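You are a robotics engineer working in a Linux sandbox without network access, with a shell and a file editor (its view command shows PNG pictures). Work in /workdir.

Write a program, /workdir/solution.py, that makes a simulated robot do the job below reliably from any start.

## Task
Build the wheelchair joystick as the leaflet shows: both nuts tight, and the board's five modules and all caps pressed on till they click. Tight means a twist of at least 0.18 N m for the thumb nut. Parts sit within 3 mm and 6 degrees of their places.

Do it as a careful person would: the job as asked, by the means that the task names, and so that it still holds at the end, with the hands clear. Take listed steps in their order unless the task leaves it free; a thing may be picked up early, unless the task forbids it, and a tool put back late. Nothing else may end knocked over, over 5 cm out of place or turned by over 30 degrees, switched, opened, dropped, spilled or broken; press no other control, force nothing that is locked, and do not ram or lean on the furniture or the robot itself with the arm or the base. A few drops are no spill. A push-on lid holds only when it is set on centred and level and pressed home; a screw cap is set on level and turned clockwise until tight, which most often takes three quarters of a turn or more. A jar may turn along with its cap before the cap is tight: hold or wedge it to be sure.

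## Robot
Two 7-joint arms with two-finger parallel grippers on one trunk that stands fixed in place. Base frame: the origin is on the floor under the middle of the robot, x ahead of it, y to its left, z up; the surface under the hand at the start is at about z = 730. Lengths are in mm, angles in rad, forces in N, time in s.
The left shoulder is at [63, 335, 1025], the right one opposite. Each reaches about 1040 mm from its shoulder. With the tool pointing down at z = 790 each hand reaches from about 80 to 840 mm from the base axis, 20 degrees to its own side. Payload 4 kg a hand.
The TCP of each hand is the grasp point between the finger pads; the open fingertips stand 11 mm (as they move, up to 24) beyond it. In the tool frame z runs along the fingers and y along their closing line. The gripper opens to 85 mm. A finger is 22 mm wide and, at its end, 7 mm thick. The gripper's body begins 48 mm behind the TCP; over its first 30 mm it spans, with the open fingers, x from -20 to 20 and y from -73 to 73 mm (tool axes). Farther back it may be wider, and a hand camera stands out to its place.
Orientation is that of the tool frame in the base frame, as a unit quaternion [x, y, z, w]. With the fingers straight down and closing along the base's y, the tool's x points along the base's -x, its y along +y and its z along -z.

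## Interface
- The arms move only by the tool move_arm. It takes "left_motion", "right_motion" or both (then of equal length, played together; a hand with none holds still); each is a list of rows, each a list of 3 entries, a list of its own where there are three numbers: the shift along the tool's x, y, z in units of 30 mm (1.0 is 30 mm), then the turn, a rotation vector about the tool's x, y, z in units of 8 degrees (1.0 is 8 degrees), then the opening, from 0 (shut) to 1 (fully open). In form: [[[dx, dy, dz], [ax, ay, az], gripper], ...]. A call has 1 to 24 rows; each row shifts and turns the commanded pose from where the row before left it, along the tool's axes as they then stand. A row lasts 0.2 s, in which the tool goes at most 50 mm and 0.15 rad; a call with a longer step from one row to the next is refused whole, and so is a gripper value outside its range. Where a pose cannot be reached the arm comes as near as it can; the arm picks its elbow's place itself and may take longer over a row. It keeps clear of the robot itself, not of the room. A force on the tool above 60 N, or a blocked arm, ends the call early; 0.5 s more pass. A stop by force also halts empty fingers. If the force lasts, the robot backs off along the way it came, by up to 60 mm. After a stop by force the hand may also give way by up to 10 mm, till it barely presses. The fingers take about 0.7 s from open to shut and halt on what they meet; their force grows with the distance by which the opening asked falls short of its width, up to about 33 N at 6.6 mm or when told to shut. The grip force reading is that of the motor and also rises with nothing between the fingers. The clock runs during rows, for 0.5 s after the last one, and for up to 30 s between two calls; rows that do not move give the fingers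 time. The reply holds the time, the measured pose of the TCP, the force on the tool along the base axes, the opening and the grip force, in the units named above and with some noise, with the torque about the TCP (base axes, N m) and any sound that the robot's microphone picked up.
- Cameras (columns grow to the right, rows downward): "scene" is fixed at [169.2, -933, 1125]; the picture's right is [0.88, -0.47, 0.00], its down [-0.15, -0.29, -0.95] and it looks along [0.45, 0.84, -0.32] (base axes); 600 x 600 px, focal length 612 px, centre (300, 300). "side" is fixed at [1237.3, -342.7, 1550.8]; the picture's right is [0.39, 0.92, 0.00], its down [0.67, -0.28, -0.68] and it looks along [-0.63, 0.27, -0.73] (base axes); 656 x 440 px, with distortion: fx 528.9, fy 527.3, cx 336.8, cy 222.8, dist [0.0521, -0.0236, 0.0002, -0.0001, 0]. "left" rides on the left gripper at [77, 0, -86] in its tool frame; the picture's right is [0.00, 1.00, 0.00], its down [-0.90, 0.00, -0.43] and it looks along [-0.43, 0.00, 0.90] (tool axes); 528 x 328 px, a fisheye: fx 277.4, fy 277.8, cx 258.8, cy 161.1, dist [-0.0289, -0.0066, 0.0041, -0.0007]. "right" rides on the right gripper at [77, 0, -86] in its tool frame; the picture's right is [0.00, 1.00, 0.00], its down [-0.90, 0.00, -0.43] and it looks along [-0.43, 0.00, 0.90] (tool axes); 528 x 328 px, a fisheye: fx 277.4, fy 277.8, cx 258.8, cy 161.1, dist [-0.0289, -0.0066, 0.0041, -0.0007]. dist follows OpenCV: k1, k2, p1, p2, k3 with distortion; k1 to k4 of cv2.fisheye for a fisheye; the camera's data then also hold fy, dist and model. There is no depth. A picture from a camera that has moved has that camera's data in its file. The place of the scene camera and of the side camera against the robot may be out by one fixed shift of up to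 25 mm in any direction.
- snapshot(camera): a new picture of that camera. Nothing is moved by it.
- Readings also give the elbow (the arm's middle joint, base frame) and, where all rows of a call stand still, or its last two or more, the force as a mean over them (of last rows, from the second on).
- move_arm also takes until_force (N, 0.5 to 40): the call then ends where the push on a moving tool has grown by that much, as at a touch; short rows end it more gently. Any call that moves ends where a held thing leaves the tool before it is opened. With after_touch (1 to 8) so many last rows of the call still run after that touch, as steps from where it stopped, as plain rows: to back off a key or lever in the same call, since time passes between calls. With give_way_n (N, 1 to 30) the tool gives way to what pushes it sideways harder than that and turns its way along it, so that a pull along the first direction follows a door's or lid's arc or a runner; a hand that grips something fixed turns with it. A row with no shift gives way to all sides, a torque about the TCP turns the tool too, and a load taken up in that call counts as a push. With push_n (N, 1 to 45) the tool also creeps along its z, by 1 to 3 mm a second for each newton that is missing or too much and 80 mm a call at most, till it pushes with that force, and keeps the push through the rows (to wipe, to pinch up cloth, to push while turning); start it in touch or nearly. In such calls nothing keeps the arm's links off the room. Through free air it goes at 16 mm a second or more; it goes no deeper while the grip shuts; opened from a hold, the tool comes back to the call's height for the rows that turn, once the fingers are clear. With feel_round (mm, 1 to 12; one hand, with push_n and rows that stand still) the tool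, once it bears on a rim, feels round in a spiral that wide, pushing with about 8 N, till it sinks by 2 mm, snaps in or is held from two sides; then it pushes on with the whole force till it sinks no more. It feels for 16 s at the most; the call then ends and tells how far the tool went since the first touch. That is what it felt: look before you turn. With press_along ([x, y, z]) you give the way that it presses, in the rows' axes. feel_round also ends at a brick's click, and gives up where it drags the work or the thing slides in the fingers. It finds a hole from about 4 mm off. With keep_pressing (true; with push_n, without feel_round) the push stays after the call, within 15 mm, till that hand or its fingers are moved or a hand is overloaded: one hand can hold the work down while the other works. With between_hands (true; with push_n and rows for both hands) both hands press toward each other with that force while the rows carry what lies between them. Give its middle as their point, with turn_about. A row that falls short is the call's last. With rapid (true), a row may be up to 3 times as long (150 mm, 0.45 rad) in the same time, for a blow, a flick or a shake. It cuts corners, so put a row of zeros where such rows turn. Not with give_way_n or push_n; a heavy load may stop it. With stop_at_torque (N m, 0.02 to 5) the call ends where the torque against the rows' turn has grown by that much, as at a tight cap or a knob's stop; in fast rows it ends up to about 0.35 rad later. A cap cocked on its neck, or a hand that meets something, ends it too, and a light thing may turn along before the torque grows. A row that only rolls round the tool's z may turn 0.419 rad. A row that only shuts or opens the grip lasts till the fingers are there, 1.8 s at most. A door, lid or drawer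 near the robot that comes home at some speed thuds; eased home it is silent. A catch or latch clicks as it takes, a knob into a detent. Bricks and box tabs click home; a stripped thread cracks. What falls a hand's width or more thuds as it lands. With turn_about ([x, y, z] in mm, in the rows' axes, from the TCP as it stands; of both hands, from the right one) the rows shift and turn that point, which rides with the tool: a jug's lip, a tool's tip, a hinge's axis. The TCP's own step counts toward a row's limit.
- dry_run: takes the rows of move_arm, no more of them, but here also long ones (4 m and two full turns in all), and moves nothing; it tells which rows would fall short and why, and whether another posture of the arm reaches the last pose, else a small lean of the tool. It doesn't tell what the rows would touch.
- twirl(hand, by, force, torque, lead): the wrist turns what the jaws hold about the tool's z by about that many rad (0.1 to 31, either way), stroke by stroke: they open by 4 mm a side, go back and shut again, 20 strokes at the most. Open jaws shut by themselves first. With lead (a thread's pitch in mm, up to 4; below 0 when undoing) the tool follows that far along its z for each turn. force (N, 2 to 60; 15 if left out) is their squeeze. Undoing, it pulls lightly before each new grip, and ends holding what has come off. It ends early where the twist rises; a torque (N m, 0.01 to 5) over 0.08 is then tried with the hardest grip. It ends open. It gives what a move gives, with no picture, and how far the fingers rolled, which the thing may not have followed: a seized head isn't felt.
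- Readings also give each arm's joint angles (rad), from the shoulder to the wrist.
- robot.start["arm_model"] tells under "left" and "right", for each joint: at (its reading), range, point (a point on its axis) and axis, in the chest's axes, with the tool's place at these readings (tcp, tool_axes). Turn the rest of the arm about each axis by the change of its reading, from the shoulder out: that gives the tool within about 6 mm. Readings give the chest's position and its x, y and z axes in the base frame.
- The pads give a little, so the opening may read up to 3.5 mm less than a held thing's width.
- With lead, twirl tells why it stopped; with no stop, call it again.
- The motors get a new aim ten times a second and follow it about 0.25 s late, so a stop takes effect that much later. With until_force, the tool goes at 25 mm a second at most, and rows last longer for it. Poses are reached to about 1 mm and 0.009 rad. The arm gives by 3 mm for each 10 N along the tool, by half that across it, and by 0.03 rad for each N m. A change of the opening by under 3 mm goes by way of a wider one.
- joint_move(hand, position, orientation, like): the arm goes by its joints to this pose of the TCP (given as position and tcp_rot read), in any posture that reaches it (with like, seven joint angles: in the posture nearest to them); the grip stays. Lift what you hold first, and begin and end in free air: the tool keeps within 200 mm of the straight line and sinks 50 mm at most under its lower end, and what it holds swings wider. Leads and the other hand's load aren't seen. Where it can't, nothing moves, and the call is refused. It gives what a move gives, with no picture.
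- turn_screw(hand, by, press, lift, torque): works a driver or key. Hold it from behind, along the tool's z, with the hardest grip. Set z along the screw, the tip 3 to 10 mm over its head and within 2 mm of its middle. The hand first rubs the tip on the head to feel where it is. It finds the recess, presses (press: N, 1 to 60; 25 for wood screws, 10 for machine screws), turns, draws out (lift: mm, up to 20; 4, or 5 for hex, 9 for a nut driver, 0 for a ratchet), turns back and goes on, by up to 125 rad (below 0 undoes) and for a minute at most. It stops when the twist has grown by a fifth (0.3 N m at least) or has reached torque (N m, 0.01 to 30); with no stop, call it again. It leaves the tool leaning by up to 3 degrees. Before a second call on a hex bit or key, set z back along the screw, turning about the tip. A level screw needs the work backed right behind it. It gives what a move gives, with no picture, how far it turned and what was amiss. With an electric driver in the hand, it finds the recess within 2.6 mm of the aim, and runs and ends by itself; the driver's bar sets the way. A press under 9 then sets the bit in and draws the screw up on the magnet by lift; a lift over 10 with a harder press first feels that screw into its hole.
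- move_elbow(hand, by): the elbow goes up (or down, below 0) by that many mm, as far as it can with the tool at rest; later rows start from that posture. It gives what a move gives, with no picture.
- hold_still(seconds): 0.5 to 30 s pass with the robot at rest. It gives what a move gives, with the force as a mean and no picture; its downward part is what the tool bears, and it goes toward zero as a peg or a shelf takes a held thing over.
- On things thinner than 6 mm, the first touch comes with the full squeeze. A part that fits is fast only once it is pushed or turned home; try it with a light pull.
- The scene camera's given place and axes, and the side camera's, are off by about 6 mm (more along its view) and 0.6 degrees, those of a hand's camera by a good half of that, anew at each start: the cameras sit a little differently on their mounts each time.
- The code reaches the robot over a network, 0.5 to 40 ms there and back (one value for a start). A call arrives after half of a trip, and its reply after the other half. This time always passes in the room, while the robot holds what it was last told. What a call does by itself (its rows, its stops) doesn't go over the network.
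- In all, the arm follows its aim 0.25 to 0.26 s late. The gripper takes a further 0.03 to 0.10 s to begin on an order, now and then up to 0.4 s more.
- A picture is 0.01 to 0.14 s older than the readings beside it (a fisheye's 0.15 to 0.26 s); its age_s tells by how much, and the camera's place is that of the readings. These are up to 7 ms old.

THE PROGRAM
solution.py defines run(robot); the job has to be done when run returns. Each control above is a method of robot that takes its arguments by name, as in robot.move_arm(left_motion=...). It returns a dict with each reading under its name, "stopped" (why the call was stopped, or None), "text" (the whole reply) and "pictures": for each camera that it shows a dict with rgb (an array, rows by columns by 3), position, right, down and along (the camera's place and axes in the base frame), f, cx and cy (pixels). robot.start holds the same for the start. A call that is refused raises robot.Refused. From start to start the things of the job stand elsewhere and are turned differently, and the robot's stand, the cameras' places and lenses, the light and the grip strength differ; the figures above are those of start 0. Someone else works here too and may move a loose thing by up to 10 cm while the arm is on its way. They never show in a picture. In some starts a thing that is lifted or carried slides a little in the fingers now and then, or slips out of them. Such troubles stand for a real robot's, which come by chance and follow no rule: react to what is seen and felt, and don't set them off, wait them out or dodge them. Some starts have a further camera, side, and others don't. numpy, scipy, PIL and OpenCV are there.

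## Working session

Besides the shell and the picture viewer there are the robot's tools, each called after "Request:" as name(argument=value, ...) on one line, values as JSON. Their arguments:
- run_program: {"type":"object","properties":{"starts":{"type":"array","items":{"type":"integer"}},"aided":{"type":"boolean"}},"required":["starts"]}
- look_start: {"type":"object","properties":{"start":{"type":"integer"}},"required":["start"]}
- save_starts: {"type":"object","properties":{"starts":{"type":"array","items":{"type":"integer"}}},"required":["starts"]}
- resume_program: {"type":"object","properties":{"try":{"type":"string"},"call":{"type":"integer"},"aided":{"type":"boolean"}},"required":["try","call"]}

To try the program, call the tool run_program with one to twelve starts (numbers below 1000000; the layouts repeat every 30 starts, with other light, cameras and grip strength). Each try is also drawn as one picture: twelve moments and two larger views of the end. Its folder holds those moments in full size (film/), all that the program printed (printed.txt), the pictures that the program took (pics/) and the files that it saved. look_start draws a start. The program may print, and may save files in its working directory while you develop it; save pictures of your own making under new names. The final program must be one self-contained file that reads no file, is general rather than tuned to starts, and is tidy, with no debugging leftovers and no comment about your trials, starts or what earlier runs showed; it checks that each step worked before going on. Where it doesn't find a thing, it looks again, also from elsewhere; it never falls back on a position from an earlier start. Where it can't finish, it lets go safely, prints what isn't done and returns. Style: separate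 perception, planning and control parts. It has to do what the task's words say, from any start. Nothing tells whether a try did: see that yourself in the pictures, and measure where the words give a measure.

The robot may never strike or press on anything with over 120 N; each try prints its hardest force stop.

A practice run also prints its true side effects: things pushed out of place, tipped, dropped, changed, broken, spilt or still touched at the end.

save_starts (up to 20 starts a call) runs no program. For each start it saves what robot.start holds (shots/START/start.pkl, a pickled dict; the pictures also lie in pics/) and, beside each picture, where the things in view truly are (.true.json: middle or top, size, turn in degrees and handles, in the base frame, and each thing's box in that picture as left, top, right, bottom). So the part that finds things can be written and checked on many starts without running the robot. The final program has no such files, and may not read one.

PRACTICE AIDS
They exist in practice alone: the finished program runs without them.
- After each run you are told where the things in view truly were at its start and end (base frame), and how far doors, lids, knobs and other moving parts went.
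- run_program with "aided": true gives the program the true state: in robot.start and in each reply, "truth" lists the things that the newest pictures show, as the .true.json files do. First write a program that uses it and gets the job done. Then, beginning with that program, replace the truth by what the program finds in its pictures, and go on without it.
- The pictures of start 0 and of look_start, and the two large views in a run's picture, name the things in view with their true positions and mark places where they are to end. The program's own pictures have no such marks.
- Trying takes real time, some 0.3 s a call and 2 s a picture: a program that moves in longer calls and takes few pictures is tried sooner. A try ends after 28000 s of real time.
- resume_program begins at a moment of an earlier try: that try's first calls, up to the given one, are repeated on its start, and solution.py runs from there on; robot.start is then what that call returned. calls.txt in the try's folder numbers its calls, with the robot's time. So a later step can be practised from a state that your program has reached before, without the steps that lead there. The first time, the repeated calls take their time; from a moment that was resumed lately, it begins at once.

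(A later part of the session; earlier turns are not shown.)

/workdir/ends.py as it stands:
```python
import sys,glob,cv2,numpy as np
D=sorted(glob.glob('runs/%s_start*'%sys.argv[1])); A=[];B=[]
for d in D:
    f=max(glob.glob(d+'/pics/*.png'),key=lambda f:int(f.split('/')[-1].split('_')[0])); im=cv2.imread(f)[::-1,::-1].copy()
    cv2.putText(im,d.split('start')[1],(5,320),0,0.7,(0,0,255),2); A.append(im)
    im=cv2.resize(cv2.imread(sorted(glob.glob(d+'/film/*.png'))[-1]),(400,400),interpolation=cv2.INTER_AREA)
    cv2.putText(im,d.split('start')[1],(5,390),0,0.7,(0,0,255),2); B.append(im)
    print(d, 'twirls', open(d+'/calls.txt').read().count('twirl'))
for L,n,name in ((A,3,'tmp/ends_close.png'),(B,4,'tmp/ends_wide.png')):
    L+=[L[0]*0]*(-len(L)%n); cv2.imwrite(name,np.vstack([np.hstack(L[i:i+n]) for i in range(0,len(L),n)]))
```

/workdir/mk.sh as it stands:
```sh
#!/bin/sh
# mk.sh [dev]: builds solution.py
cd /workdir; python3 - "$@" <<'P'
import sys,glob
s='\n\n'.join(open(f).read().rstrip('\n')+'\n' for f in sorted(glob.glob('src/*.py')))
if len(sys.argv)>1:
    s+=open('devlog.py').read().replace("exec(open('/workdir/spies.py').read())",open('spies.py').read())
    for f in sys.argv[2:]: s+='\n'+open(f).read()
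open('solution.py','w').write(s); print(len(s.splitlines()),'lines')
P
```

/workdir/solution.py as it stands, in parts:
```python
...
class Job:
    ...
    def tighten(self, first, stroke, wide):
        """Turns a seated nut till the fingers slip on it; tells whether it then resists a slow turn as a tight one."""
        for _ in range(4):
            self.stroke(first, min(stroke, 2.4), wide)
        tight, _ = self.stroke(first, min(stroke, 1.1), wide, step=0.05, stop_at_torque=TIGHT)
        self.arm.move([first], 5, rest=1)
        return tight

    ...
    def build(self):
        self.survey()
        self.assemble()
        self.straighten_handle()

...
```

Request:
run_program(starts=[488,491,492,494,503,505,506,480,482,483,497,498])

```text
start 488: the program ran to its end; ended at 971 s after 549 calls; force stops 0; side effects: none; picture: runs/029_start488/film.png
truly, at the start (base frame, mm): joystick base middle [506.0, -24.0, 760.0], turned -90.0 degrees; stick unit middle [676.0, 4.0, 777.0], turned 20.0 degrees; centring cone middle [327.0, -20.0, 736.0], turned -75.0 degrees; stick gaiter middle [341.0, -242.0, 745.0], turned -145.0 degrees; gaiter ring middle [416.0, -459.0, 735.0], turned 57.0 degrees; goalpost handle middle [814.0, -354.0, 748.0], turned -150.0 degrees; circuit board middle [454.0, 265.0, 748.0], turned -86.0 degrees; joystick cover middle [628.0, 188.0, 752.0], turned 71.0 degrees; handle cap middle [584.0, -253.0, 739.0], turned 93.0 degrees; plug-in fuse middle [588.0, 396.0, 739.0], turned 122.0 degrees; radio module middle [468.0, 441.0, 740.0], turned -140.0 degrees; buzzer middle [618.0, 433.0, 738.0], turned 174.0 degrees; relay middle [511.0, 140.0, 739.0], turned -78.0 degrees; display middle [550.0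, 351.0, 744.0], turned 165.0 degrees; thumb nut middle [406.0, -5.0, 737.0], turned 104.0 degrees; thumb nut middle [460.0, -260.0, 737.0], turned 156.0 degrees
truly, at the end (base frame, mm): joystick base middle [505.0, -24.0, 760.0], turned -91.0 degrees; stick unit middle [507.0, 31.0, 787.0], turned -1.0 degrees; centring cone middle [506.0, 31.0, 768.0], turned -60.0 degrees; stick gaiter middle [507.0, 31.0, 793.0], turned -162.0 degrees; gaiter ring middle [507.0, 30.0, 786.0], turned 85.0 degrees; goalpost handle middle [506.0, 32.0, 829.0], turned -91.0 degrees; circuit board middle [505.0, -55.0, 752.0], turned -91.0 degrees; joystick cover middle [505.0, -25.0, 762.0], turned -91.0 degrees; handle cap middle [507.0, 31.0, 832.0], turned 121.0 degrees; plug-in fuse middle [504.0, -91.0, 761.0], turned 88.0 degrees; radio module middle [504.0, -107.0, 762.0], turned 88.0 degrees; buzzer middle [505.0, -70.0, 759.0], turned 143.0 degrees; relay middle [505.0, -45.0, 761.0], turned -92.0 degrees; display middle [506.0, -19.0, 765.0], turned 88.0 degrees; thumb nut middle [503.0, -126.0, 785.0], turned 56.0 degrees; thumb nut middle [507.0, 78.0, 785.0], turned 168.0 degrees
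Fitted the stick unit.
Setback: the centring cone is not between the fingers.
Setback: the centring cone has been moved.
Fitted the centring cone.
Fitted the circuit board.
Fitted the buzzer.
Fitted the fuse.
Fitted the radio module.
Fitted the display.
Fitted the relay.
Fitted the cover.
Fitted the first thumb nut.
Fitted the second thumb nut.
Fitted the blue cap.
Fitted the red cap.
Fitted the green cap.
Fitted the yellow cap.
Fitted the gaiter.
Fitted the gaiter ring.
Fitted the handle.
Fitted the handle cap.
The joystick is built.
time 971 calls 549 pics 95 cpu 55

start 491: the program ran to its end; ended at 1069 s after 615 calls; force stops 0; side effects: none; picture: runs/029_start491/film.png
truly, at the start (base frame, mm): joystick base middle [443.0, 77.0, 760.0], turned 10.0 degrees; stick unit middle [434.0, 503.0, 777.0], turned -122.0 degrees; centring cone middle [602.0, 25.0, 736.0], turned -112.0 degrees; stick gaiter middle [519.0, -245.0, 745.0], turned -140.0 degrees; gaiter ring middle [479.0, -43.0, 735.0], turned 70.0 degrees; goalpost handle middle [324.0, -405.0, 748.0], turned 173.0 degrees; circuit board middle [465.0, 308.0, 748.0], turned -92.0 degrees; joystick cover middle [621.0, 374.0, 752.0], turned -118.0 degrees; handle cap middle [627.0, -57.0, 739.0], turned -48.0 degrees; plug-in fuse middle [283.0, 177.0, 739.0], turned -55.0 degrees; radio module middle [435.0, 406.0, 740.0], turned -98.0 degrees; buzzer middle [326.0, 185.0, 738.0], turned -87.0 degrees; relay middle [390.0, 393.0, 739.0], turned 159.0 degrees; display middle [349.0, 318.0, 744.0], turned -98.0 degrees; thumb nut middle [295.0, -208.0, 737.0], turned -45.0 degrees; thumb nut middle [488.0, -122.0, 737.0], turned 135.0 degrees
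truly, at the end (base frame, mm): joystick base middle [444.0, 77.0, 760.0], turned 9.0 degrees; stick unit middle [390.0, 68.0, 787.0], turned -171.0 degrees; centring cone middle [390.0, 68.0, 768.0], turned -117.0 degrees; stick gaiter middle [390.0, 68.0, 793.0], turned -114.0 degrees; gaiter ring middle [390.0, 69.0, 786.0], turned 64.0 degrees; goalpost handle middle [390.0, 69.0, 829.0], turned -172.0 degrees; circuit board middle [476.0, 81.0, 752.0], turned 9.0 degrees; joystick cover middle [445.0, 76.0, 762.0], turned 9.0 degrees; handle cap middle [390.0, 68.0, 832.0], turned -84.0 degrees; plug-in fuse middle [511.0, 87.0, 761.0], turned 8.0 degrees; radio module middle [527.0, 89.0, 762.0], turned -171.0 degrees; buzzer middle [491.0, 83.0, 759.0], turned -93.0 degrees; relay middle [466.0, 80.0, 761.0], turned 9.0 degrees; display middle [440.0, 76.0, 765.0], turned -171.0 degrees; thumb nut middle [343.0, 61.0, 785.0], turned -72.0 degrees; thumb nut middle [544.0, 92.0, 785.0], turned 118.0 degrees
Setback: the stick unit did not go onto its seat.
Fitted the stick unit.
Fitted the centring cone.
Fitted the circuit board.
Fitted the buzzer.
Fitted the fuse.
Fitted the radio module.
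Fitted the display.
Fitted the relay.
Fitted the cover.
Fitted the first thumb nut.
Fitted the second thumb nut.
Fitted the blue cap.
Setback: the fingers did not shut on the red cap.
Setback: the red cap has been moved.
Fitted the red cap.
Fitted the green cap.
Fitted the yellow cap.
Setback: the gaiter shifted in the fingers.
Fitted the gaiter.
Setback: the gaiter ring slipped out of the fingers.
Fitted the gaiter ring.
Fitted the handle.
Fitted the handle cap.
The joystick is built.
time 1069 calls 615 pics 112 cpu 63

start 492: the program ran to its end; ended at 989 s after 563 calls; force stops 0; side effects: none; picture: runs/029_start492/film.png
truly, at the start (base frame, mm): joystick base middle [543.0, -17.0, 760.0], turned 113.0 degrees; stick unit middle [396.0, 201.0, 777.0], turned 96.0 degrees; centring cone middle [336.0, -155.0, 736.0], turned 50.0 degrees; stick gaiter middle [461.0, -437.0, 745.0], turned 118.0 degrees; gaiter ring middle [413.0, -145.0, 735.0], turned -18.0 degrees; goalpost handle middle [617.0, -533.0, 748.0], turned -97.0 degrees; circuit board middle [479.0, 201.0, 748.0], turned -99.0 degrees; joystick cover middle [746.0, 277.0, 752.0], turned -11.0 degrees; handle cap middle [359.0, -541.0, 739.0], turned 2.0 degrees; plug-in fuse middle [608.0, 187.0, 739.0], turned -104.0 degrees; radio module middle [404.0, 64.0, 740.0], turned 170.0 degrees; buzzer middle [564.0, 328.0, 738.0], turned 103.0 degrees; relay middle [448.0, 372.0, 739.0], turned 113.0 degrees; display middle [349.0, 416.0, 744.0], turned 178.0 degrees; thumb nut middle [327.0, 71.0, 737.0], turned 119.0 degrees; thumb nut middle [533.0, -395.0, 737.0], turned -71.0 degrees
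truly, at the end (base frame, mm): joystick base middle [545.0, -18.0, 760.0], turned 112.0 degrees; stick unit middle [565.0, -69.0, 787.0], turned 112.0 degrees; centring cone middle [565.0, -69.0, 768.0], turned 41.0 degrees; stick gaiter middle [566.0, -69.0, 793.0], turned -176.0 degrees; gaiter ring middle [565.0, -69.0, 786.0], turned 22.0 degrees; goalpost handle middle [566.0, -68.0, 829.0], turned -68.0 degrees; circuit board middle [533.0, 11.0, 752.0], turned 112.0 degrees; joystick cover middle [545.0, -19.0, 762.0], turned 111.0 degrees; handle cap middle [565.0, -69.0, 832.0], turned -166.0 degrees; plug-in fuse middle [520.0, 44.0, 761.0], turned -69.0 degrees; radio module middle [514.0, 59.0, 762.0], turned 111.0 degrees; buzzer middle [527.0, 25.0, 759.0], turned 64.0 degrees; relay middle [537.0, 2.0, 761.0], turned 112.0 degrees; display middle [546.0, -23.0, 765.0], turned 112.0 degrees; thumb nut middle [507.0, 77.0, 785.0], turned 85.0 degrees; thumb nut middle [583.0, -113.0, 785.0], turned -75.0 degrees
Fitted the stick unit.
Fitted the centring cone.
Fitted the circuit board.
Fitted the buzzer.
Fitted the fuse.
Fitted the radio module.
Fitted the display.
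Fitted the relay.
Setback: the cover has been moved.
Fitted the cover.
Fitted the first thumb nut.
Fitted the second thumb nut.
Fitted the blue cap.
Fitted the red cap.
Fitted the green cap.
Fitted the yellow cap.
Setback: the gaiter has been moved.
Fitted the gaiter.
Fitted the gaiter ring.
Fitted the handle.
Setback: the handle cap shifted in the fingers.
Fitted the handle cap.
The joystick is built.
time 989 calls 563 pics 99 cpu 62

start 494: the program ran to its end; ended at 913 s after 523 calls; force stops 0; side effects: none; picture: runs/029_start494/film.png
truly, at the start (base frame, mm): joystick base middle [459.0, 4.0, 760.0], turned -90.0 degrees; stick unit middle [319.0, 65.0, 777.0], turned -122.0 degrees; centring cone middle [275.0, -173.0, 736.0], turned -145.0 degrees; stick gaiter middle [567.0, -311.0, 745.0], turned -164.0 degrees; gaiter ring middle [536.0, -413.0, 735.0], turned 47.0 degrees; goalpost handle middle [403.0, -212.0, 748.0], turned -119.0 degrees; circuit board middle [457.0, 293.0, 748.0], turned -81.0 degrees; joystick cover middle [585.0, 152.0, 752.0], turned -110.0 degrees; handle cap middle [358.0, -308.0, 739.0], turned 73.0 degrees; plug-in fuse middle [573.0, 314.0, 739.0], turned 148.0 degrees; radio module middle [262.0, 136.0, 740.0], turned 108.0 degrees; buzzer middle [389.0, 201.0, 738.0], turned 122.0 degrees; relay middle [387.0, 115.0, 739.0], turned -100.0 degrees; display middle [385.0, 488.0, 744.0], turned -93.0 degrees; thumb nut middle [404.0, -379.0, 737.0], turned -79.0 degrees; thumb nut middle [279.0, -110.0, 737.0], turned 109.0 degrees
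truly, at the end (base frame, mm): joystick base middle [459.0, 6.0, 760.0], turned -91.0 degrees; stick unit middle [461.0, 61.0, 787.0], turned 179.0 degrees; centring cone middle [460.0, 62.0, 768.0], turned -132.0 degrees; stick gaiter middle [461.0, 62.0, 793.0], turned -121.0 degrees; gaiter ring middle [461.0, 62.0, 786.0], turned 121.0 degrees; goalpost handle middle [462.0, 62.0, 829.0], turned -91.0 degrees; circuit board middle [459.0, -26.0, 752.0], turned -91.0 degrees; joystick cover middle [460.0, 7.0, 762.0], turned -91.0 degrees; handle cap middle [461.0, 61.0, 832.0], turned 116.0 degrees; plug-in fuse middle [458.0, -62.0, 761.0], turned 89.0 degrees; radio module middle [457.0, -78.0, 762.0], turned 89.0 degrees; buzzer middle [458.0, -41.0, 759.0], turned 106.0 degrees; relay middle [459.0, -16.0, 761.0], turned -92.0 degrees; display middle [459.0, 10.0, 765.0], turned 89.0 degrees; thumb nut middle [461.0, 108.0, 785.0], turned -47.0 degrees; thumb nut middle [457.0, -96.0, 785.0], turned 107.0 degrees
Fitted the stick unit.
Fitted the centring cone.
Fitted the circuit board.
Fitted the buzzer.
Fitted the fuse.
Fitted the radio module.
Setback: the display has been moved.
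Fitted the display.
Fitted the relay.
Fitted the cover.
Fitted the first thumb nut.
Fitted the second thumb nut.
Fitted the blue cap.
Fitted the red cap.
Fitted the green cap.
Fitted the yellow cap.
Fitted the gaiter.
Fitted the gaiter ring.
Fitted the handle.
Fitted the handle cap.
The joystick is built.
time 913 calls 523 pics 91 cpu 53

start 503: the program ran to its end; ended at 977 s after 543 calls; force stops 0; side effects: none; picture: runs/029_start503/film.png
truly, at the start (base frame, mm): joystick base middle [564.0, 22.0, 760.0], turned -88.0 degrees; stick unit middle [756.0, 374.0, 777.0], turned 12.0 degrees; centring cone middle [447.0, 299.0, 736.0], turned 123.0 degrees; stick gaiter middle [486.0, -166.0, 745.0], turned -54.0 degrees; gaiter ring middle [506.0, -284.0, 735.0], turned -27.0 degrees; goalpost handle middle [704.0, -403.0, 748.0], turned -117.0 degrees; circuit board middle [544.0, 338.0, 748.0], turned -78.0 degrees; joystick cover middle [677.0, 189.0, 752.0], turned -84.0 degrees; handle cap middle [556.0, -349.0, 739.0], turned 0.0 degrees; plug-in fuse middle [378.0, 28.0, 739.0], turned 68.0 degrees; radio module middle [579.0, 208.0, 740.0], turned 65.0 degrees; buzzer middle [453.0, 374.0, 738.0], turned -142.0 degrees; relay middle [397.0, 154.0, 739.0], turned -38.0 degrees; display middle [503.0, 183.0, 744.0], turned 128.0 degrees; thumb nut middle [606.0, -203.0, 737.0], turned 41.0 degrees; thumb nut middle [703.0, -211.0, 737.0], turned 8.0 degrees
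truly, at the end (base frame, mm): joystick base middle [563.0, 20.0, 760.0], turned -90.0 degrees; stick unit middle [564.0, 76.0, 787.0], turned 0.0 degrees; centring cone middle [564.0, 76.0, 768.0], turned 47.0 degrees; stick gaiter middle [564.0, 75.0, 793.0], turned -70.0 degrees; gaiter ring middle [563.0, 76.0, 786.0], turned -27.0 degrees; goalpost handle middle [564.0, 75.0, 829.0], turned -90.0 degrees; circuit board middle [564.0, -12.0, 752.0], turned -90.0 degrees; joystick cover middle [563.0, 19.0, 762.0], turned -90.0 degrees; handle cap middle [564.0, 76.0, 832.0], turned 45.0 degrees; plug-in fuse middle [564.0, -48.0, 761.0], turned 90.0 degrees; radio module middle [564.0, -64.0, 762.0], turned 90.0 degrees; buzzer middle [564.0, -27.0, 759.0], turned 173.0 degrees; relay middle [564.0, -2.0, 761.0], turned -89.0 degrees; display middle [563.0, 24.0, 765.0], turned 90.0 degrees; thumb nut middle [564.0, -82.0, 785.0], turned 19.0 degrees; thumb nut middle [563.0, 122.0, 785.0], turned -2.0 degrees
Fitted the stick unit.
Fitted the centring cone.
Fitted the circuit board.
Fitted the buzzer.
Fitted the fuse.
Fitted the radio module.
Fitted the display.
Fitted the relay.
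Fitted the cover.
Fitted the first thumb nut.
Fitted the second thumb nut.
Fitted the blue cap.
Fitted the red cap.
Fitted the green cap.
Fitted the yellow cap.
Fitted the gaiter.
Fitted the gaiter ring.
Fitted the handle.
Fitted the handle cap.
The joystick is built.
time 978 calls 543 pics 98 cpu 55

start 505: the program ran to its end; ended at 938 s after 518 calls; force stops 0; side effects: none; picture: runs/029_start505/film.png
truly, at the start (base frame, mm): joystick base middle [574.0, 18.0, 760.0], turned -90.0 degrees; stick unit middle [459.0, 71.0, 777.0], turned -68.0 degrees; centring cone middle [400.0, -18.0, 736.0], turned -153.0 degrees; stick gaiter middle [399.0, -263.0, 745.0], turned -66.0 degrees; gaiter ring middle [478.0, -101.0, 735.0], turned -84.0 degrees; goalpost handle middle [504.0, -281.0, 748.0], turned -29.0 degrees; circuit board middle [500.0, 229.0, 748.0], turned -118.0 degrees; joystick cover middle [703.0, 192.0, 752.0], turned -79.0 degrees; handle cap middle [653.0, -360.0, 739.0], turned 67.0 degrees; plug-in fuse middle [525.0, -171.0, 739.0], turned -3.0 degrees; radio module middle [624.0, 426.0, 740.0], turned -109.0 degrees; buzzer middle [388.0, 192.0, 738.0], turned -9.0 degrees; relay middle [361.0, 130.0, 739.0], turned -65.0 degrees; display middle [605.0, 287.0, 744.0], turned -99.0 degrees; thumb nut middle [571.0, -342.0, 737.0], turned 108.0 degrees; thumb nut middle [600.0, -212.0, 737.0], turned 55.0 degrees
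truly, at the end (base frame, mm): joystick base middle [574.0, 17.0, 760.0], turned -90.0 degrees; stick unit middle [575.0, 72.0, 787.0], turned -90.0 degrees; centring cone middle [574.0, 73.0, 768.0], turned -140.0 degrees; stick gaiter middle [575.0, 72.0, 793.0], turned -20.0 degrees; gaiter ring middle [574.0, 73.0, 786.0], turned -84.0 degrees; goalpost handle middle [574.0, 73.0, 829.0], turned 90.0 degrees; circuit board middle [574.0, -15.0, 752.0], turned -90.0 degrees; joystick cover middle [574.0, 16.0, 762.0], turned -90.0 degrees; handle cap middle [575.0, 72.0, 832.0], turned 111.0 degrees; plug-in fuse middle [574.0, -51.0, 761.0], turned 90.0 degrees; radio module middle [574.0, -67.0, 762.0], turned -90.0 degrees; buzzer middle [574.0, -30.0, 759.0], turned -24.0 degrees; relay middle [574.0, -5.0, 761.0], turned -90.0 degrees; display middle [575.0, 21.0, 765.0], turned -90.0 degrees; thumb nut middle [573.0, -85.0, 785.0], turned 80.0 degrees; thumb nut middle [574.0, 119.0, 785.0], turned 42.0 degrees
Fitted the stick unit.
Fitted the centring cone.
Fitted the circuit board.
Fitted the buzzer.
Fitted the fuse.
Fitted the radio module.
Fitted the display.
Fitted the relay.
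Fitted the cover.
Fitted the first thumb nut.
Fitted the second thumb nut.
Fitted the blue cap.
Fitted the red cap.
Fitted the green cap.
Fitted the yellow cap.
Fitted the gaiter.
Fitted the gaiter ring.
Fitted the handle.
Fitted the handle cap.
The joystick is built.
time 938 calls 518 pics 89 cpu 51

start 506: the program ran to its end; ended at 933 s after 531 calls; force stops 0; side effects: none; picture: runs/029_start506/film.png
truly, at the start (base frame, mm): joystick base middle [513.0, 29.0, 760.0], turned -7.0 degrees; stick unit middle [355.0, 368.0, 777.0], turned -128.0 degrees; centring cone middle [346.0, -3.0, 736.0], turned 134.0 degrees; stick gaiter middle [606.0, -238.0, 745.0], turned -75.0 degrees; gaiter ring middle [583.0, -404.0, 735.0], turned 56.0 degrees; goalpost handle middle [358.0, -243.0, 748.0], turned -26.0 degrees; circuit board middle [425.0, 225.0, 748.0], turned -118.0 degrees; joystick cover middle [609.0, 268.0, 752.0], turned -90.0 degrees; handle cap middle [635.0, -139.0, 739.0], turned 136.0 degrees; plug-in fuse middle [507.0, 121.0, 739.0], turned 55.0 degrees; radio module middle [491.0, 370.0, 740.0], turned 152.0 degrees; buzzer middle [434.0, 364.0, 738.0], turned 180.0 degrees; relay middle [707.0, 270.0, 739.0], turned -12.0 degrees; display middle [370.0, 114.0, 744.0], turned -180.0 degrees; thumb nut middle [461.0, -150.0, 737.0], turned -119.0 degrees; thumb nut middle [399.0, -342.0, 737.0], turned 99.0 degrees
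truly, at the end (base frame, mm): joystick base middle [510.0, 31.0, 760.0], turned -8.0 degrees; stick unit middle [455.0, 39.0, 787.0], turned 172.0 degrees; centring cone middle [455.0, 38.0, 768.0], turned 141.0 degrees; stick gaiter middle [456.0, 39.0, 793.0], turned -23.0 degrees; gaiter ring middle [455.0, 38.0, 786.0], turned 123.0 degrees; goalpost handle middle [454.0, 38.0, 829.0], turned -8.0 degrees; circuit board middle [542.0, 26.0, 752.0], turned -8.0 degrees; joystick cover middle [510.0, 30.0, 762.0], turned -8.0 degrees; handle cap middle [455.0, 39.0, 832.0], turned 157.0 degrees; plug-in fuse middle [577.0, 21.0, 761.0], turned -8.0 degrees; radio module middle [593.0, 19.0, 762.0], turned 172.0 degrees; buzzer middle [557.0, 24.0, 759.0], turned 141.0 degrees; relay middle [532.0, 27.0, 761.0], turned -8.0 degrees; display middle [506.0, 31.0, 765.0], turned 171.0 degrees; thumb nut middle [611.0, 16.0, 785.0], turned -135.0 degrees; thumb nut middle [409.0, 45.0, 785.0], turned 109.0 degrees
Fitted the stick unit.
Fitted the centring cone.
Fitted the circuit board.
Fitted the buzzer.
Fitted the fuse.
Fitted the radio module.
Fitted the display.
Fitted the relay.
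Fitted the cover.
Fitted the first thumb nut.
Fitted the second thumb nut.
Fitted the blue cap.
Fitted the red cap.
Fitted the green cap.
Fitted the yellow cap.
Fitted the gaiter.
Fitted the gaiter ring.
Fitted the handle.
Fitted the handle cap.
The joystick is built.
time 933 calls 531 pics 99 cpu 55

start 480: the program ran to its end; ended at 1116 s after 623 calls; force stops 0; side effects: none; picture: runs/029_start480/film.png
truly, at the start (base frame, mm): joystick base middle [645.0, -92.0, 760.0], turned -4.0 degrees; stick unit middle [445.0, -74.0, 777.0], turned 95.0 degrees; centring cone middle [611.0, -250.0, 736.0], turned -3.0 degrees; stick gaiter middle [779.0, -460.0, 745.0], turned 114.0 degrees; gaiter ring middle [563.0, -326.0, 735.0], turned 33.0 degrees; goalpost handle middle [590.0, -530.0, 748.0], turned 86.0 degrees; circuit board middle [597.0, 217.0, 748.0], turned -97.0 degrees; joystick cover middle [725.0, 162.0, 752.0], turned -94.0 degrees; handle cap middle [641.0, -420.0, 739.0], turned -87.0 degrees; plug-in fuse middle [643.0, 317.0, 739.0], turned 146.0 degrees; radio module middle [782.0, 385.0, 740.0], turned -128.0 degrees; buzzer middle [420.0, 280.0, 738.0], turned 16.0 degrees; relay middle [519.0, 70.0, 739.0], turned -83.0 degrees; display middle [604.0, 13.0, 744.0], turned 96.0 degrees; thumb nut middle [503.0, -21.0, 737.0], turned -95.0 degrees; thumb nut middle [429.0, -169.0, 737.0], turned -159.0 degrees
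truly, at the end (base frame, mm): joystick base middle [590.0, -135.0, 760.0], turned 24.0 degrees; stick unit middle [540.0, -158.0, 787.0], turned 114.0 degrees; centring cone middle [540.0, -158.0, 768.0], turned 7.0 degrees; stick gaiter middle [540.0, -158.0, 793.0], turned -117.0 degrees; gaiter ring middle [540.0, -158.0, 786.0], turned 58.0 degrees; goalpost handle middle [540.0, -159.0, 829.0], turned -155.0 degrees; circuit board middle [620.0, -122.0, 752.0], turned 24.0 degrees; joystick cover middle [590.0, -134.0, 762.0], turned 24.0 degrees; handle cap middle [540.0, -158.0, 832.0], turned -63.0 degrees; plug-in fuse middle [653.0, -107.0, 761.0], turned 23.0 degrees; radio module middle [667.0, -101.0, 762.0], turned 24.0 degrees; buzzer middle [633.0, -116.0, 759.0], turned -96.0 degrees; relay middle [610.0, -126.0, 761.0], turned -155.0 degrees; display middle [587.0, -136.0, 765.0], turned 24.0 degrees; thumb nut middle [683.0, -93.0, 785.0], turned -152.0 degrees; thumb nut middle [497.0, -177.0, 785.0], turned -176.0 degrees
Fitted the stick unit.
Fitted the centring cone.
Fitted the circuit board.
Fitted the buzzer.
Fitted the fuse.
Fitted the radio module.
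Fitted the display.
Fitted the relay.
Fitted the cover.
Fitted the first thumb nut.
Fitted the second thumb nut.
Fitted the blue cap.
Fitted the red cap.
Fitted the green cap.
Fitted the yellow cap.
Fitted the gaiter.
Fitted the gaiter ring.
Fitted the handle.
Fitted the handle cap.
The joystick is built.
time 1116 calls 623 pics 103 cpu 58

start 482: the program ran to its end; ended at 1145 s after 639 calls; force stops 0; side effects: none; picture: runs/029_start482/film.png
truly, at the start (base frame, mm): joystick base middle [650.0, -119.0, 760.0], turned -93.0 degrees; stick unit middle [515.0, -28.0, 777.0], turned 135.0 degrees; centring cone middle [728.0, -80.0, 736.0], turned 85.0 degrees; stick gaiter middle [451.0, -185.0, 745.0], turned -57.0 degrees; gaiter ring middle [599.0, -457.0, 735.0], turned -90.0 degrees; goalpost handle middle [438.0, -480.0, 748.0], turned 115.0 degrees; circuit board middle [547.0, 190.0, 748.0], turned -86.0 degrees; joystick cover middle [656.0, 146.0, 752.0], turned -84.0 degrees; handle cap middle [713.0, -368.0, 739.0], turned 87.0 degrees; plug-in fuse middle [402.0, 403.0, 739.0], turned 20.0 degrees; radio module middle [741.0, 100.0, 740.0], turned -80.0 degrees; buzzer middle [586.0, 17.0, 738.0], turned -175.0 degrees; relay middle [512.0, 288.0, 739.0], turned 124.0 degrees; display middle [475.0, 99.0, 744.0], turned 166.0 degrees; thumb nut middle [498.0, -258.0, 737.0], turned 50.0 degrees; thumb nut middle [544.0, -363.0, 737.0], turned 8.0 degrees
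truly, at the end (base frame, mm): joystick base middle [647.0, -120.0, 760.0], turned -94.0 degrees; stick unit middle [652.0, -64.0, 787.0], turned 176.0 degrees; centring cone middle [651.0, -64.0, 768.0], turned -32.0 degrees; stick gaiter middle [652.0, -64.0, 793.0], turned -61.0 degrees; gaiter ring middle [651.0, -65.0, 786.0], turned -50.0 degrees; goalpost handle middle [651.0, -63.0, 829.0], turned 85.0 degrees; joystick cover middle [647.0, -119.0, 762.0], turned -95.0 degrees; handle cap middle [652.0, -64.0, 832.0], turned 111.0 degrees; relay middle [645.0, -142.0, 761.0], turned 86.0 degrees; display middle [647.0, -116.0, 765.0], turned 85.0 degrees; thumb nut middle [639.0, -221.0, 785.0], turned 32.0 degrees; thumb nut middle [655.0, -18.0, 785.0], turned 15.0 degrees; key cap middle [629.0, -154.0, 786.0], turned -12.0 degrees; key cap middle [626.0, -182.0, 786.0], turned -39.0 degrees; key cap middle [659.0, -156.0, 786.0], turned -65.0 degrees; key cap middle [656.0, -184.0, 786.0], turned -10.0 degrees
Fitted the stick unit.
Fitted the centring cone.
Fitted the circuit board.
Fitted the buzzer.
Fitted the fuse.
Fitted the radio module.
Fitted the display.
Setback: the relay is not between the fingers.
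Setback: the relay has been moved.
Fitted the relay.
Fitted the cover.
Fitted the first thumb nut.
Fitted the second thumb nut.
Fitted the blue cap.
Fitted the red cap.
Fitted the green cap.
Fitted the yellow cap.
Fitted the gaiter.
Fitted the gaiter ring.
Fitted the handle.
Fitted the handle cap.
The joystick is built.
time 1145 calls 639 pics 107 cpu 63

start 483: the program ran to its end; ended at 1204 s after 663 calls; force stops 0; side effects: none; picture: runs/029_start483/film.png
truly, at the start (base frame, mm): joystick base middle [654.0, -45.0, 760.0], turned -92.0 degrees; stick unit middle [522.0, 3.0, 777.0], turned 4.0 degrees; centring cone middle [489.0, -67.0, 736.0], turned -153.0 degrees; stick gaiter middle [497.0, -234.0, 745.0], turned 173.0 degrees; gaiter ring middle [762.0, -69.0, 735.0], turned 56.0 degrees; goalpost handle middle [864.0, -379.0, 748.0], turned -172.0 degrees; circuit board middle [635.0, 256.0, 748.0], turned -103.0 degrees; joystick cover middle [824.0, 222.0, 752.0], turned -168.0 degrees; handle cap middle [507.0, -123.0, 739.0], turned -109.0 degrees; plug-in fuse middle [469.0, 154.0, 739.0], turned -142.0 degrees; radio module middle [647.0, 372.0, 740.0], turned 142.0 degrees; buzzer middle [504.0, 256.0, 738.0], turned -99.0 degrees; relay middle [635.0, 125.0, 739.0], turned -54.0 degrees; display middle [554.0, 260.0, 744.0], turned -156.0 degrees; thumb nut middle [649.0, -219.0, 737.0], turned -174.0 degrees; thumb nut middle [784.0, -546.0, 737.0], turned 39.0 degrees
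truly, at the end (base frame, mm): joystick base middle [655.0, -43.0, 760.0], turned -94.0 degrees; stick unit middle [660.0, 11.0, 787.0], turned -4.0 degrees; centring cone middle [660.0, 10.0, 768.0], turned -143.0 degrees; stick gaiter middle [660.0, 11.0, 793.0], turned 153.0 degrees; gaiter ring middle [659.0, 10.0, 786.0], turned -24.0 degrees; goalpost handle middle [659.0, 10.0, 829.0], turned 85.0 degrees; circuit board middle [653.0, -75.0, 752.0], turned -95.0 degrees; joystick cover middle [655.0, -43.0, 762.0], turned -94.0 degrees; handle cap middle [660.0, 11.0, 832.0], turned -99.0 degrees; plug-in fuse middle [650.0, -111.0, 761.0], turned -95.0 degrees; radio module middle [649.0, -127.0, 762.0], turned 86.0 degrees; buzzer middle [651.0, -90.0, 759.0], turned -149.0 degrees; relay middle [653.0, -65.0, 761.0], turned 86.0 degrees; display middle [656.0, -40.0, 765.0], turned -94.0 degrees; thumb nut middle [663.0, 58.0, 785.0], turned 101.0 degrees; thumb nut middle [647.0, -145.0, 785.0], turned 130.0 degrees
Fitted the stick unit.
Fitted the centring cone.
Fitted the circuit board.
Fitted the buzzer.
Fitted the fuse.
Fitted the radio module.
Fitted the display.
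Fitted the relay.
Fitted the cover.
Fitted the first thumb nut.
Fitted the second thumb nut.
Fitted the blue cap.
Fitted the red cap.
Fitted the green cap.
Fitted the yellow cap.
Fitted the gaiter.
Fitted the gaiter ring.
Fitted the handle.
Fitted the handle cap.
The joystick is built.
time 1204 calls 663 pics 110 cpu 75

start 497: the program ran to its end; ended at 1069 s after 601 calls; force stops 0; side effects: none; picture: runs/029_start497/film.png
truly, at the start (base frame, mm): joystick base middle [678.0, -178.0, 760.0], turned 9.0 degrees; stick unit middle [517.0, -66.0, 777.0], turned -88.0 degrees; centring cone middle [678.0, 306.0, 736.0], turned -55.0 degrees; stick gaiter middle [487.0, -273.0, 745.0], turned -26.0 degrees; gaiter ring middle [510.0, -466.0, 735.0], turned -33.0 degrees; goalpost handle middle [603.0, -541.0, 748.0], turned -44.0 degrees; circuit board middle [637.0, 153.0, 748.0], turned -98.0 degrees; joystick cover middle [751.0, 149.0, 752.0], turned -97.0 degrees; handle cap middle [773.0, -394.0, 739.0], turned 11.0 degrees; plug-in fuse middle [642.0, -89.0, 739.0], turned -5.0 degrees; radio module middle [627.0, 45.0, 740.0], turned -98.0 degrees; buzzer middle [482.0, 257.0, 738.0], turned -159.0 degrees; relay middle [549.0, 161.0, 739.0], turned -41.0 degrees; display middle [486.0, 136.0, 744.0], turned -116.0 degrees; thumb nut middle [538.0, -376.0, 737.0], turned -177.0 degrees; thumb nut middle [627.0, -357.0, 737.0], turned 16.0 degrees
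truly, at the end (base frame, mm): joystick base middle [609.0, -179.0, 760.0], turned -22.0 degrees; stick unit middle [559.0, -158.0, 787.0], turned -112.0 degrees; centring cone middle [559.0, -159.0, 768.0], turned -108.0 degrees; stick gaiter middle [559.0, -159.0, 793.0], turned -3.0 degrees; gaiter ring middle [558.0, -159.0, 786.0], turned 20.0 degrees; goalpost handle middle [560.0, -158.0, 829.0], turned -23.0 degrees; circuit board middle [639.0, -192.0, 752.0], turned -22.0 degrees; joystick cover middle [608.0, -180.0, 762.0], turned -23.0 degrees; handle cap middle [559.0, -158.0, 832.0], turned 124.0 degrees; plug-in fuse middle [672.0, -206.0, 761.0], turned -23.0 degrees; radio module middle [687.0, -212.0, 762.0], turned -22.0 degrees; buzzer middle [653.0, -198.0, 759.0], turned 148.0 degrees; relay middle [630.0, -189.0, 761.0], turned -23.0 degrees; display middle [606.0, -179.0, 765.0], turned 158.0 degrees; thumb nut middle [703.0, -218.0, 785.0], turned 176.0 degrees; thumb nut middle [515.0, -141.0, 785.0], turned 21.0 degrees
Fitted the stick unit.
Fitted the centring cone.
Fitted the circuit board.
Fitted the buzzer.
Fitted the fuse.
Fitted the radio module.
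Fitted the display.
Fitted the relay.
Setback: the cover has been moved.
Fitted the cover.
Fitted the first thumb nut.
Fitted the second thumb nut.
Fitted the blue cap.
Fitted the red cap.
Fitted the green cap.
Fitted the yellow cap.
Fitted the gaiter.
Fitted the gaiter ring.
Fitted the handle.
Fitted the handle cap.
The joystick is built.
time 1069 calls 601 pics 103 cpu 61

start 498: the program ran to its end; ended at 1119 s after 639 calls; force stops 0; side effects: none; picture: runs/029_start498/film.png
truly, at the start (base frame, mm): joystick base middle [743.0, 30.0, 760.0], turned 57.0 degrees; stick unit middle [474.0, 268.0, 777.0], turned -162.0 degrees; centring cone middle [624.0, -14.0, 736.0], turned -88.0 degrees; stick gaiter middle [497.0, -267.0, 745.0], turned 6.0 degrees; gaiter ring middle [595.0, -346.0, 735.0], turned 172.0 degrees; goalpost handle middle [805.0, -427.0, 748.0], turned -15.0 degrees; circuit board middle [582.0, 189.0, 748.0], turned -111.0 degrees; joystick cover middle [809.0, 305.0, 752.0], turned 70.0 degrees; handle cap middle [550.0, -280.0, 739.0], turned 92.0 degrees; plug-in fuse middle [594.0, 42.0, 739.0], turned -129.0 degrees; radio module middle [462.0, 193.0, 740.0], turned -157.0 degrees; buzzer middle [621.0, 368.0, 738.0], turned -89.0 degrees; relay middle [568.0, 357.0, 739.0], turned -165.0 degrees; display middle [531.0, 457.0, 744.0], turned 109.0 degrees; thumb nut middle [580.0, -174.0, 737.0], turned -43.0 degrees; thumb nut middle [582.0, -60.0, 737.0], turned 95.0 degrees
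truly, at the end (base frame, mm): joystick base middle [668.0, -181.0, 760.0], turned 87.0 degrees; stick unit middle [666.0, -235.0, 787.0], turned 87.0 degrees; centring cone middle [665.0, -235.0, 768.0], turned -108.0 degrees; stick gaiter middle [666.0, -235.0, 793.0], turned 2.0 degrees; gaiter ring middle [666.0, -235.0, 786.0], turned -162.0 degrees; goalpost handle middle [665.0, -234.0, 829.0], turned -93.0 degrees; circuit board middle [670.0, -149.0, 752.0], turned 87.0 degrees; joystick cover middle [669.0, -181.0, 762.0], turned 87.0 degrees; handle cap middle [666.0, -235.0, 832.0], turned 89.0 degrees; plug-in fuse middle [672.0, -113.0, 761.0], turned -94.0 degrees; radio module middle [672.0, -98.0, 762.0], turned 87.0 degrees; buzzer middle [671.0, -134.0, 759.0], turned -47.0 degrees; relay middle [670.0, -159.0, 761.0], turned 87.0 degrees; display middle [668.0, -185.0, 765.0], turned 87.0 degrees; thumb nut middle [663.0, -282.0, 785.0], turned -100.0 degrees; thumb nut middle [673.0, -79.0, 785.0], turned 65.0 degrees
Fitted the stick unit.
Fitted the centring cone.
Fitted the circuit board.
Fitted the buzzer.
Fitted the fuse.
Fitted the radio module.
Fitted the display.
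Fitted the relay.
Fitted the cover.
Fitted the first thumb nut.
Fitted the second thumb nut.
Fitted the blue cap.
Fitted the red cap.
Fitted the green cap.
Fitted the yellow cap.
Fitted the gaiter.
Fitted the gaiter ring.
Fitted the handle.
Fitted the handle cap.
The joystick is built.
time 1119 calls 639 pics 105 cpu 57
```

```bash
cd /workdir && export OMP_NUM_THREADS=1 OPENBLAS_NUM_THREADS=1; ls -d runs/029* runs/030* 2>/dev/null; wc -l solution.py; cmp solution.py runs/029_start488/solution.py && echo "solution.py is the dev build of run 029"; diff -rq src src_026; for d in runs/029_start*; do echo "$d: $(grep -c 'stop_at_torque=0.25' $d/log.txt) tests, $(grep 'stop_at_torque=0.25' $d/log.txt | grep -c 'the torque grew') passed, cracks $(grep -c crack $d/log.txt)"; done; python3 ends.py 029 >/dev/null
```

```text
runs/029_start480
runs/029_start482
runs/029_start483
runs/029_start488
runs/029_start491
runs/029_start492
runs/029_start494
runs/029_start497
runs/029_start498
runs/029_start503
runs/029_start505
runs/029_start506
2504 solution.py
solution.py is the dev build of run 029
Files src/60_control.py and src_026/60_control.py differ
Files src/70_job.py and src_026/70_job.py differ
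runs/029_start480: 2 tests, 2 passed, cracks 0
runs/029_start482: 2 tests, 2 passed, cracks 0
runs/029_start483: 2 tests, 2 passed, cracks 0
runs/029_start488: 2 tests, 2 passed, cracks 0
runs/029_start491: 2 tests, 2 passed, cracks 0
runs/029_start492: 2 tests, 2 passed, cracks 0
runs/029_start494: 2 tests, 2 passed, cracks 0
runs/029_start497: 2 tests, 2 passed, cracks 0
runs/029_start498: 2 tests, 2 passed, cracks 0
runs/029_start503: 2 tests, 2 passed, cracks 0
runs/029_start505: 2 tests, 2 passed, cracks 0
runs/029_start506: 2 tests, 2 passed, cracks 0
```

View /workdir/tmp/ends_close.png

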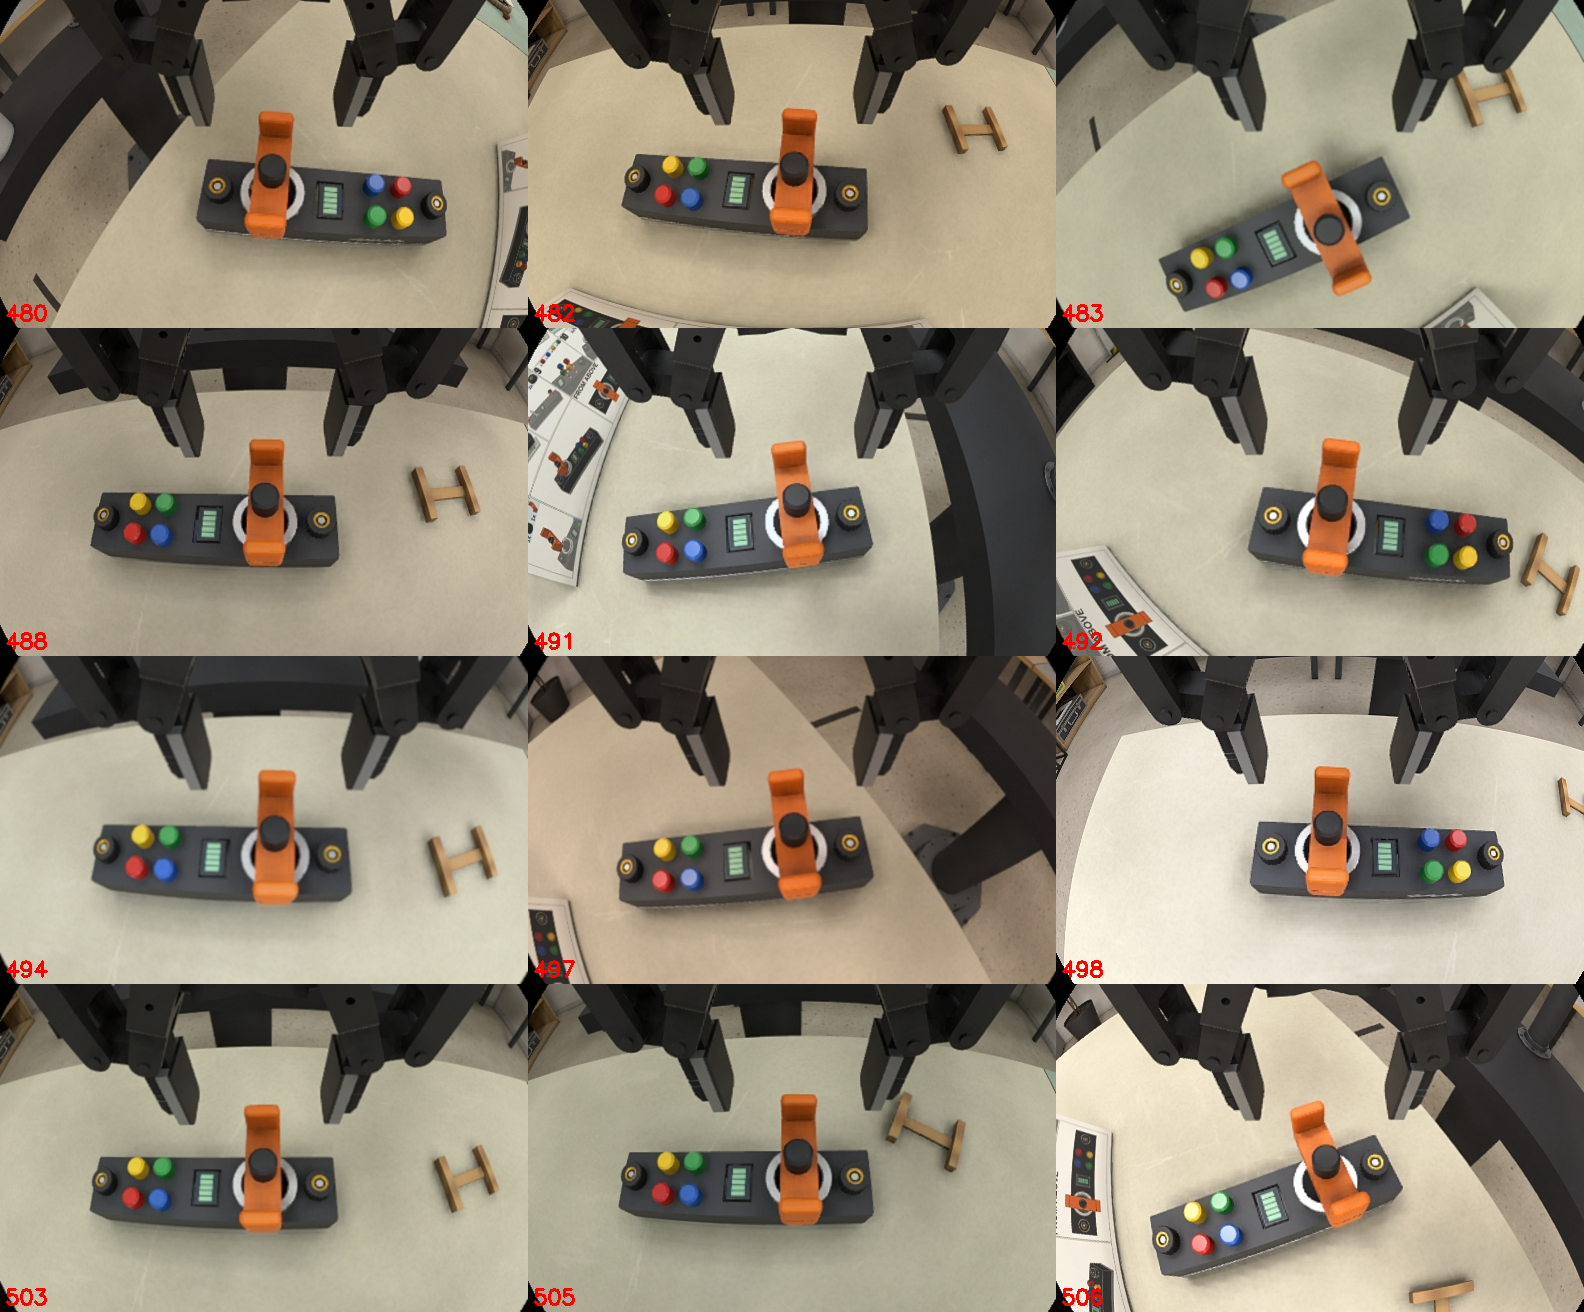

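View /workdir/tmp/ends_wide.png

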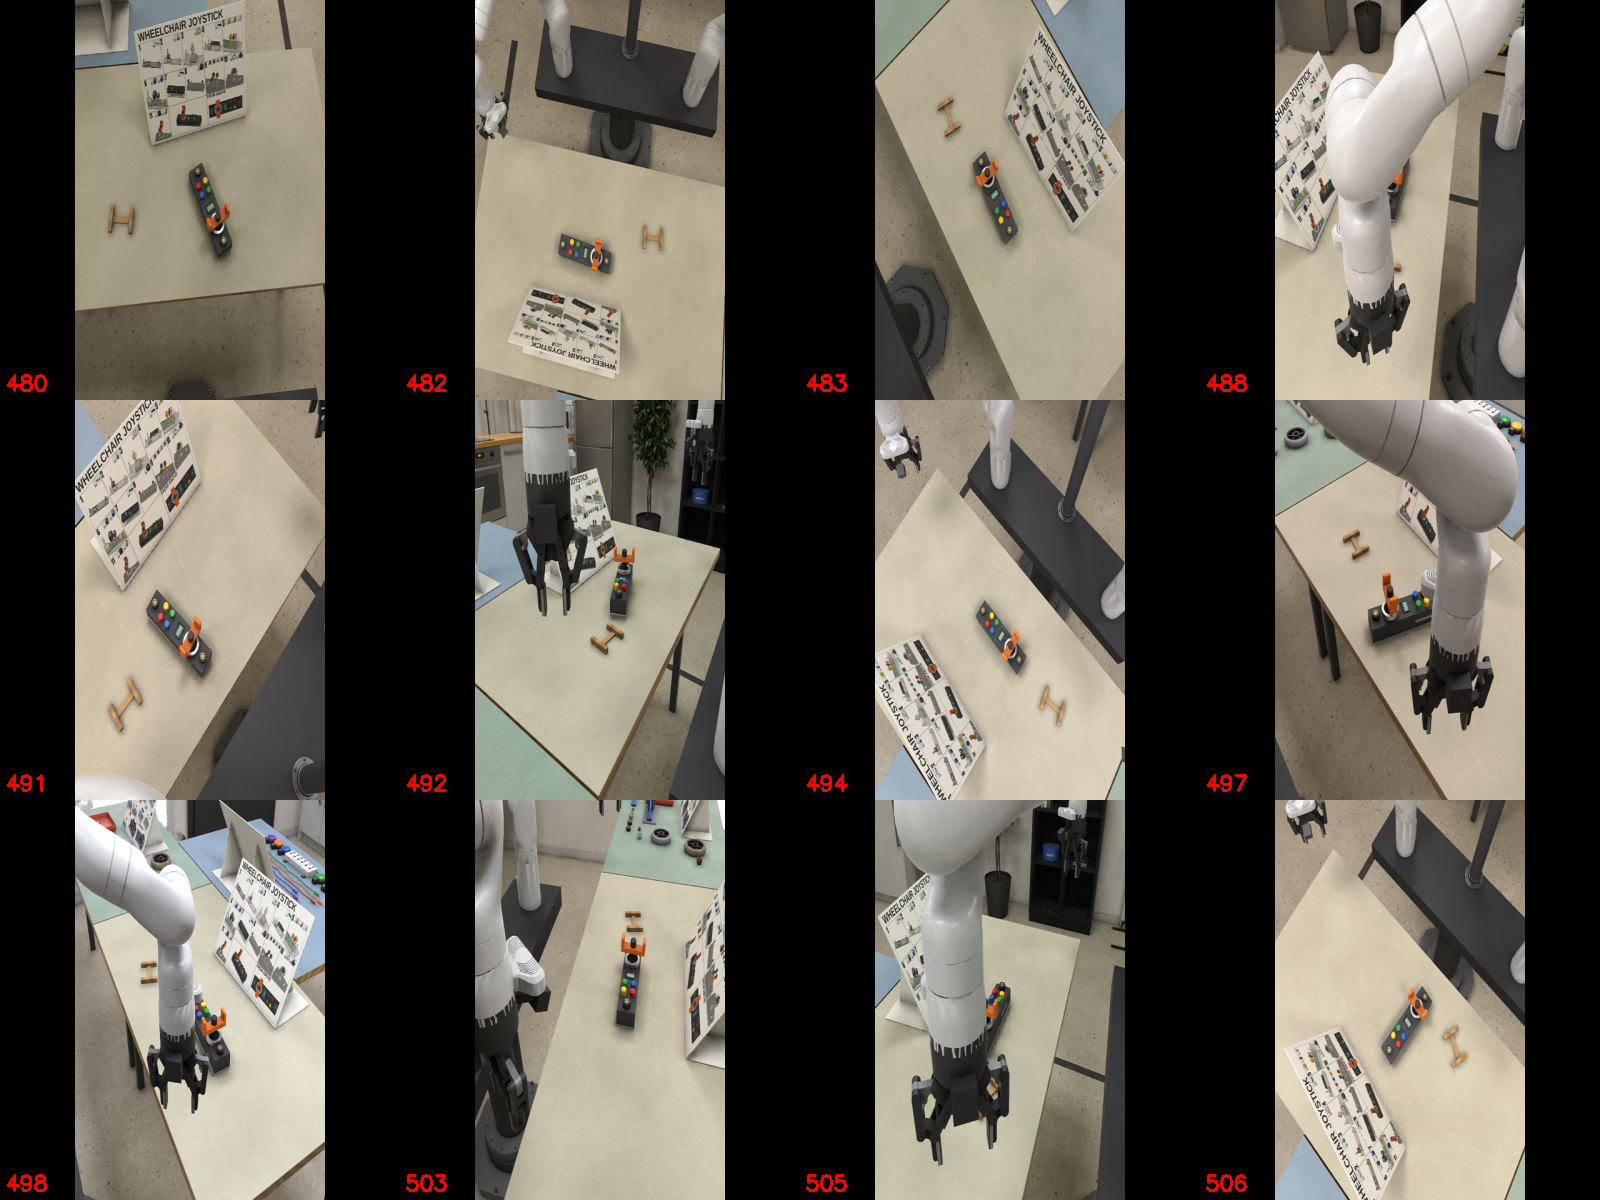

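```bash
cd /workdir
rm -rf src_030 && cp -r src src_030 && ./mk.sh && cp solution.py solution_030.py && python3 -c "import ast;ast.parse(open('solution.py').read())" && awk 'length>120' solution.py | wc -l; grep -n "open(\|pickle\|truth\|XX\|twirl" solution.py; sed -n 1,30p solution.py
```

```text
2419 lines
0
"""Builds the wheelchair joystick of the leaflet with two arms and their hand cameras.

The file has five parts: the shapes of the things, perception (finds and measures them in
pictures), planning (grasps, free places, routes), control (moves the arms) and the job.
Lengths are in mm, angles in rad, forces in N. A pose is a 4 x 4 matrix in the base frame.
"""
import itertools
import math
from dataclasses import dataclass, field, replace
from functools import cached_property, lru_cache

import cv2
import numpy as np
from scipy import ndimage
from scipy.optimize import linear_sum_assignment
from scipy.spatial.transform import Rotation

TABLE = 730.0
HANDS = ("left", "right")
UP = np.array([0.0, 0.0, 1.0])


# ======================================================================================
# Geometry
# ======================================================================================

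def wrap(angle, period=2 * math.pi):
    return (angle + period / 2) % period - period / 2
```

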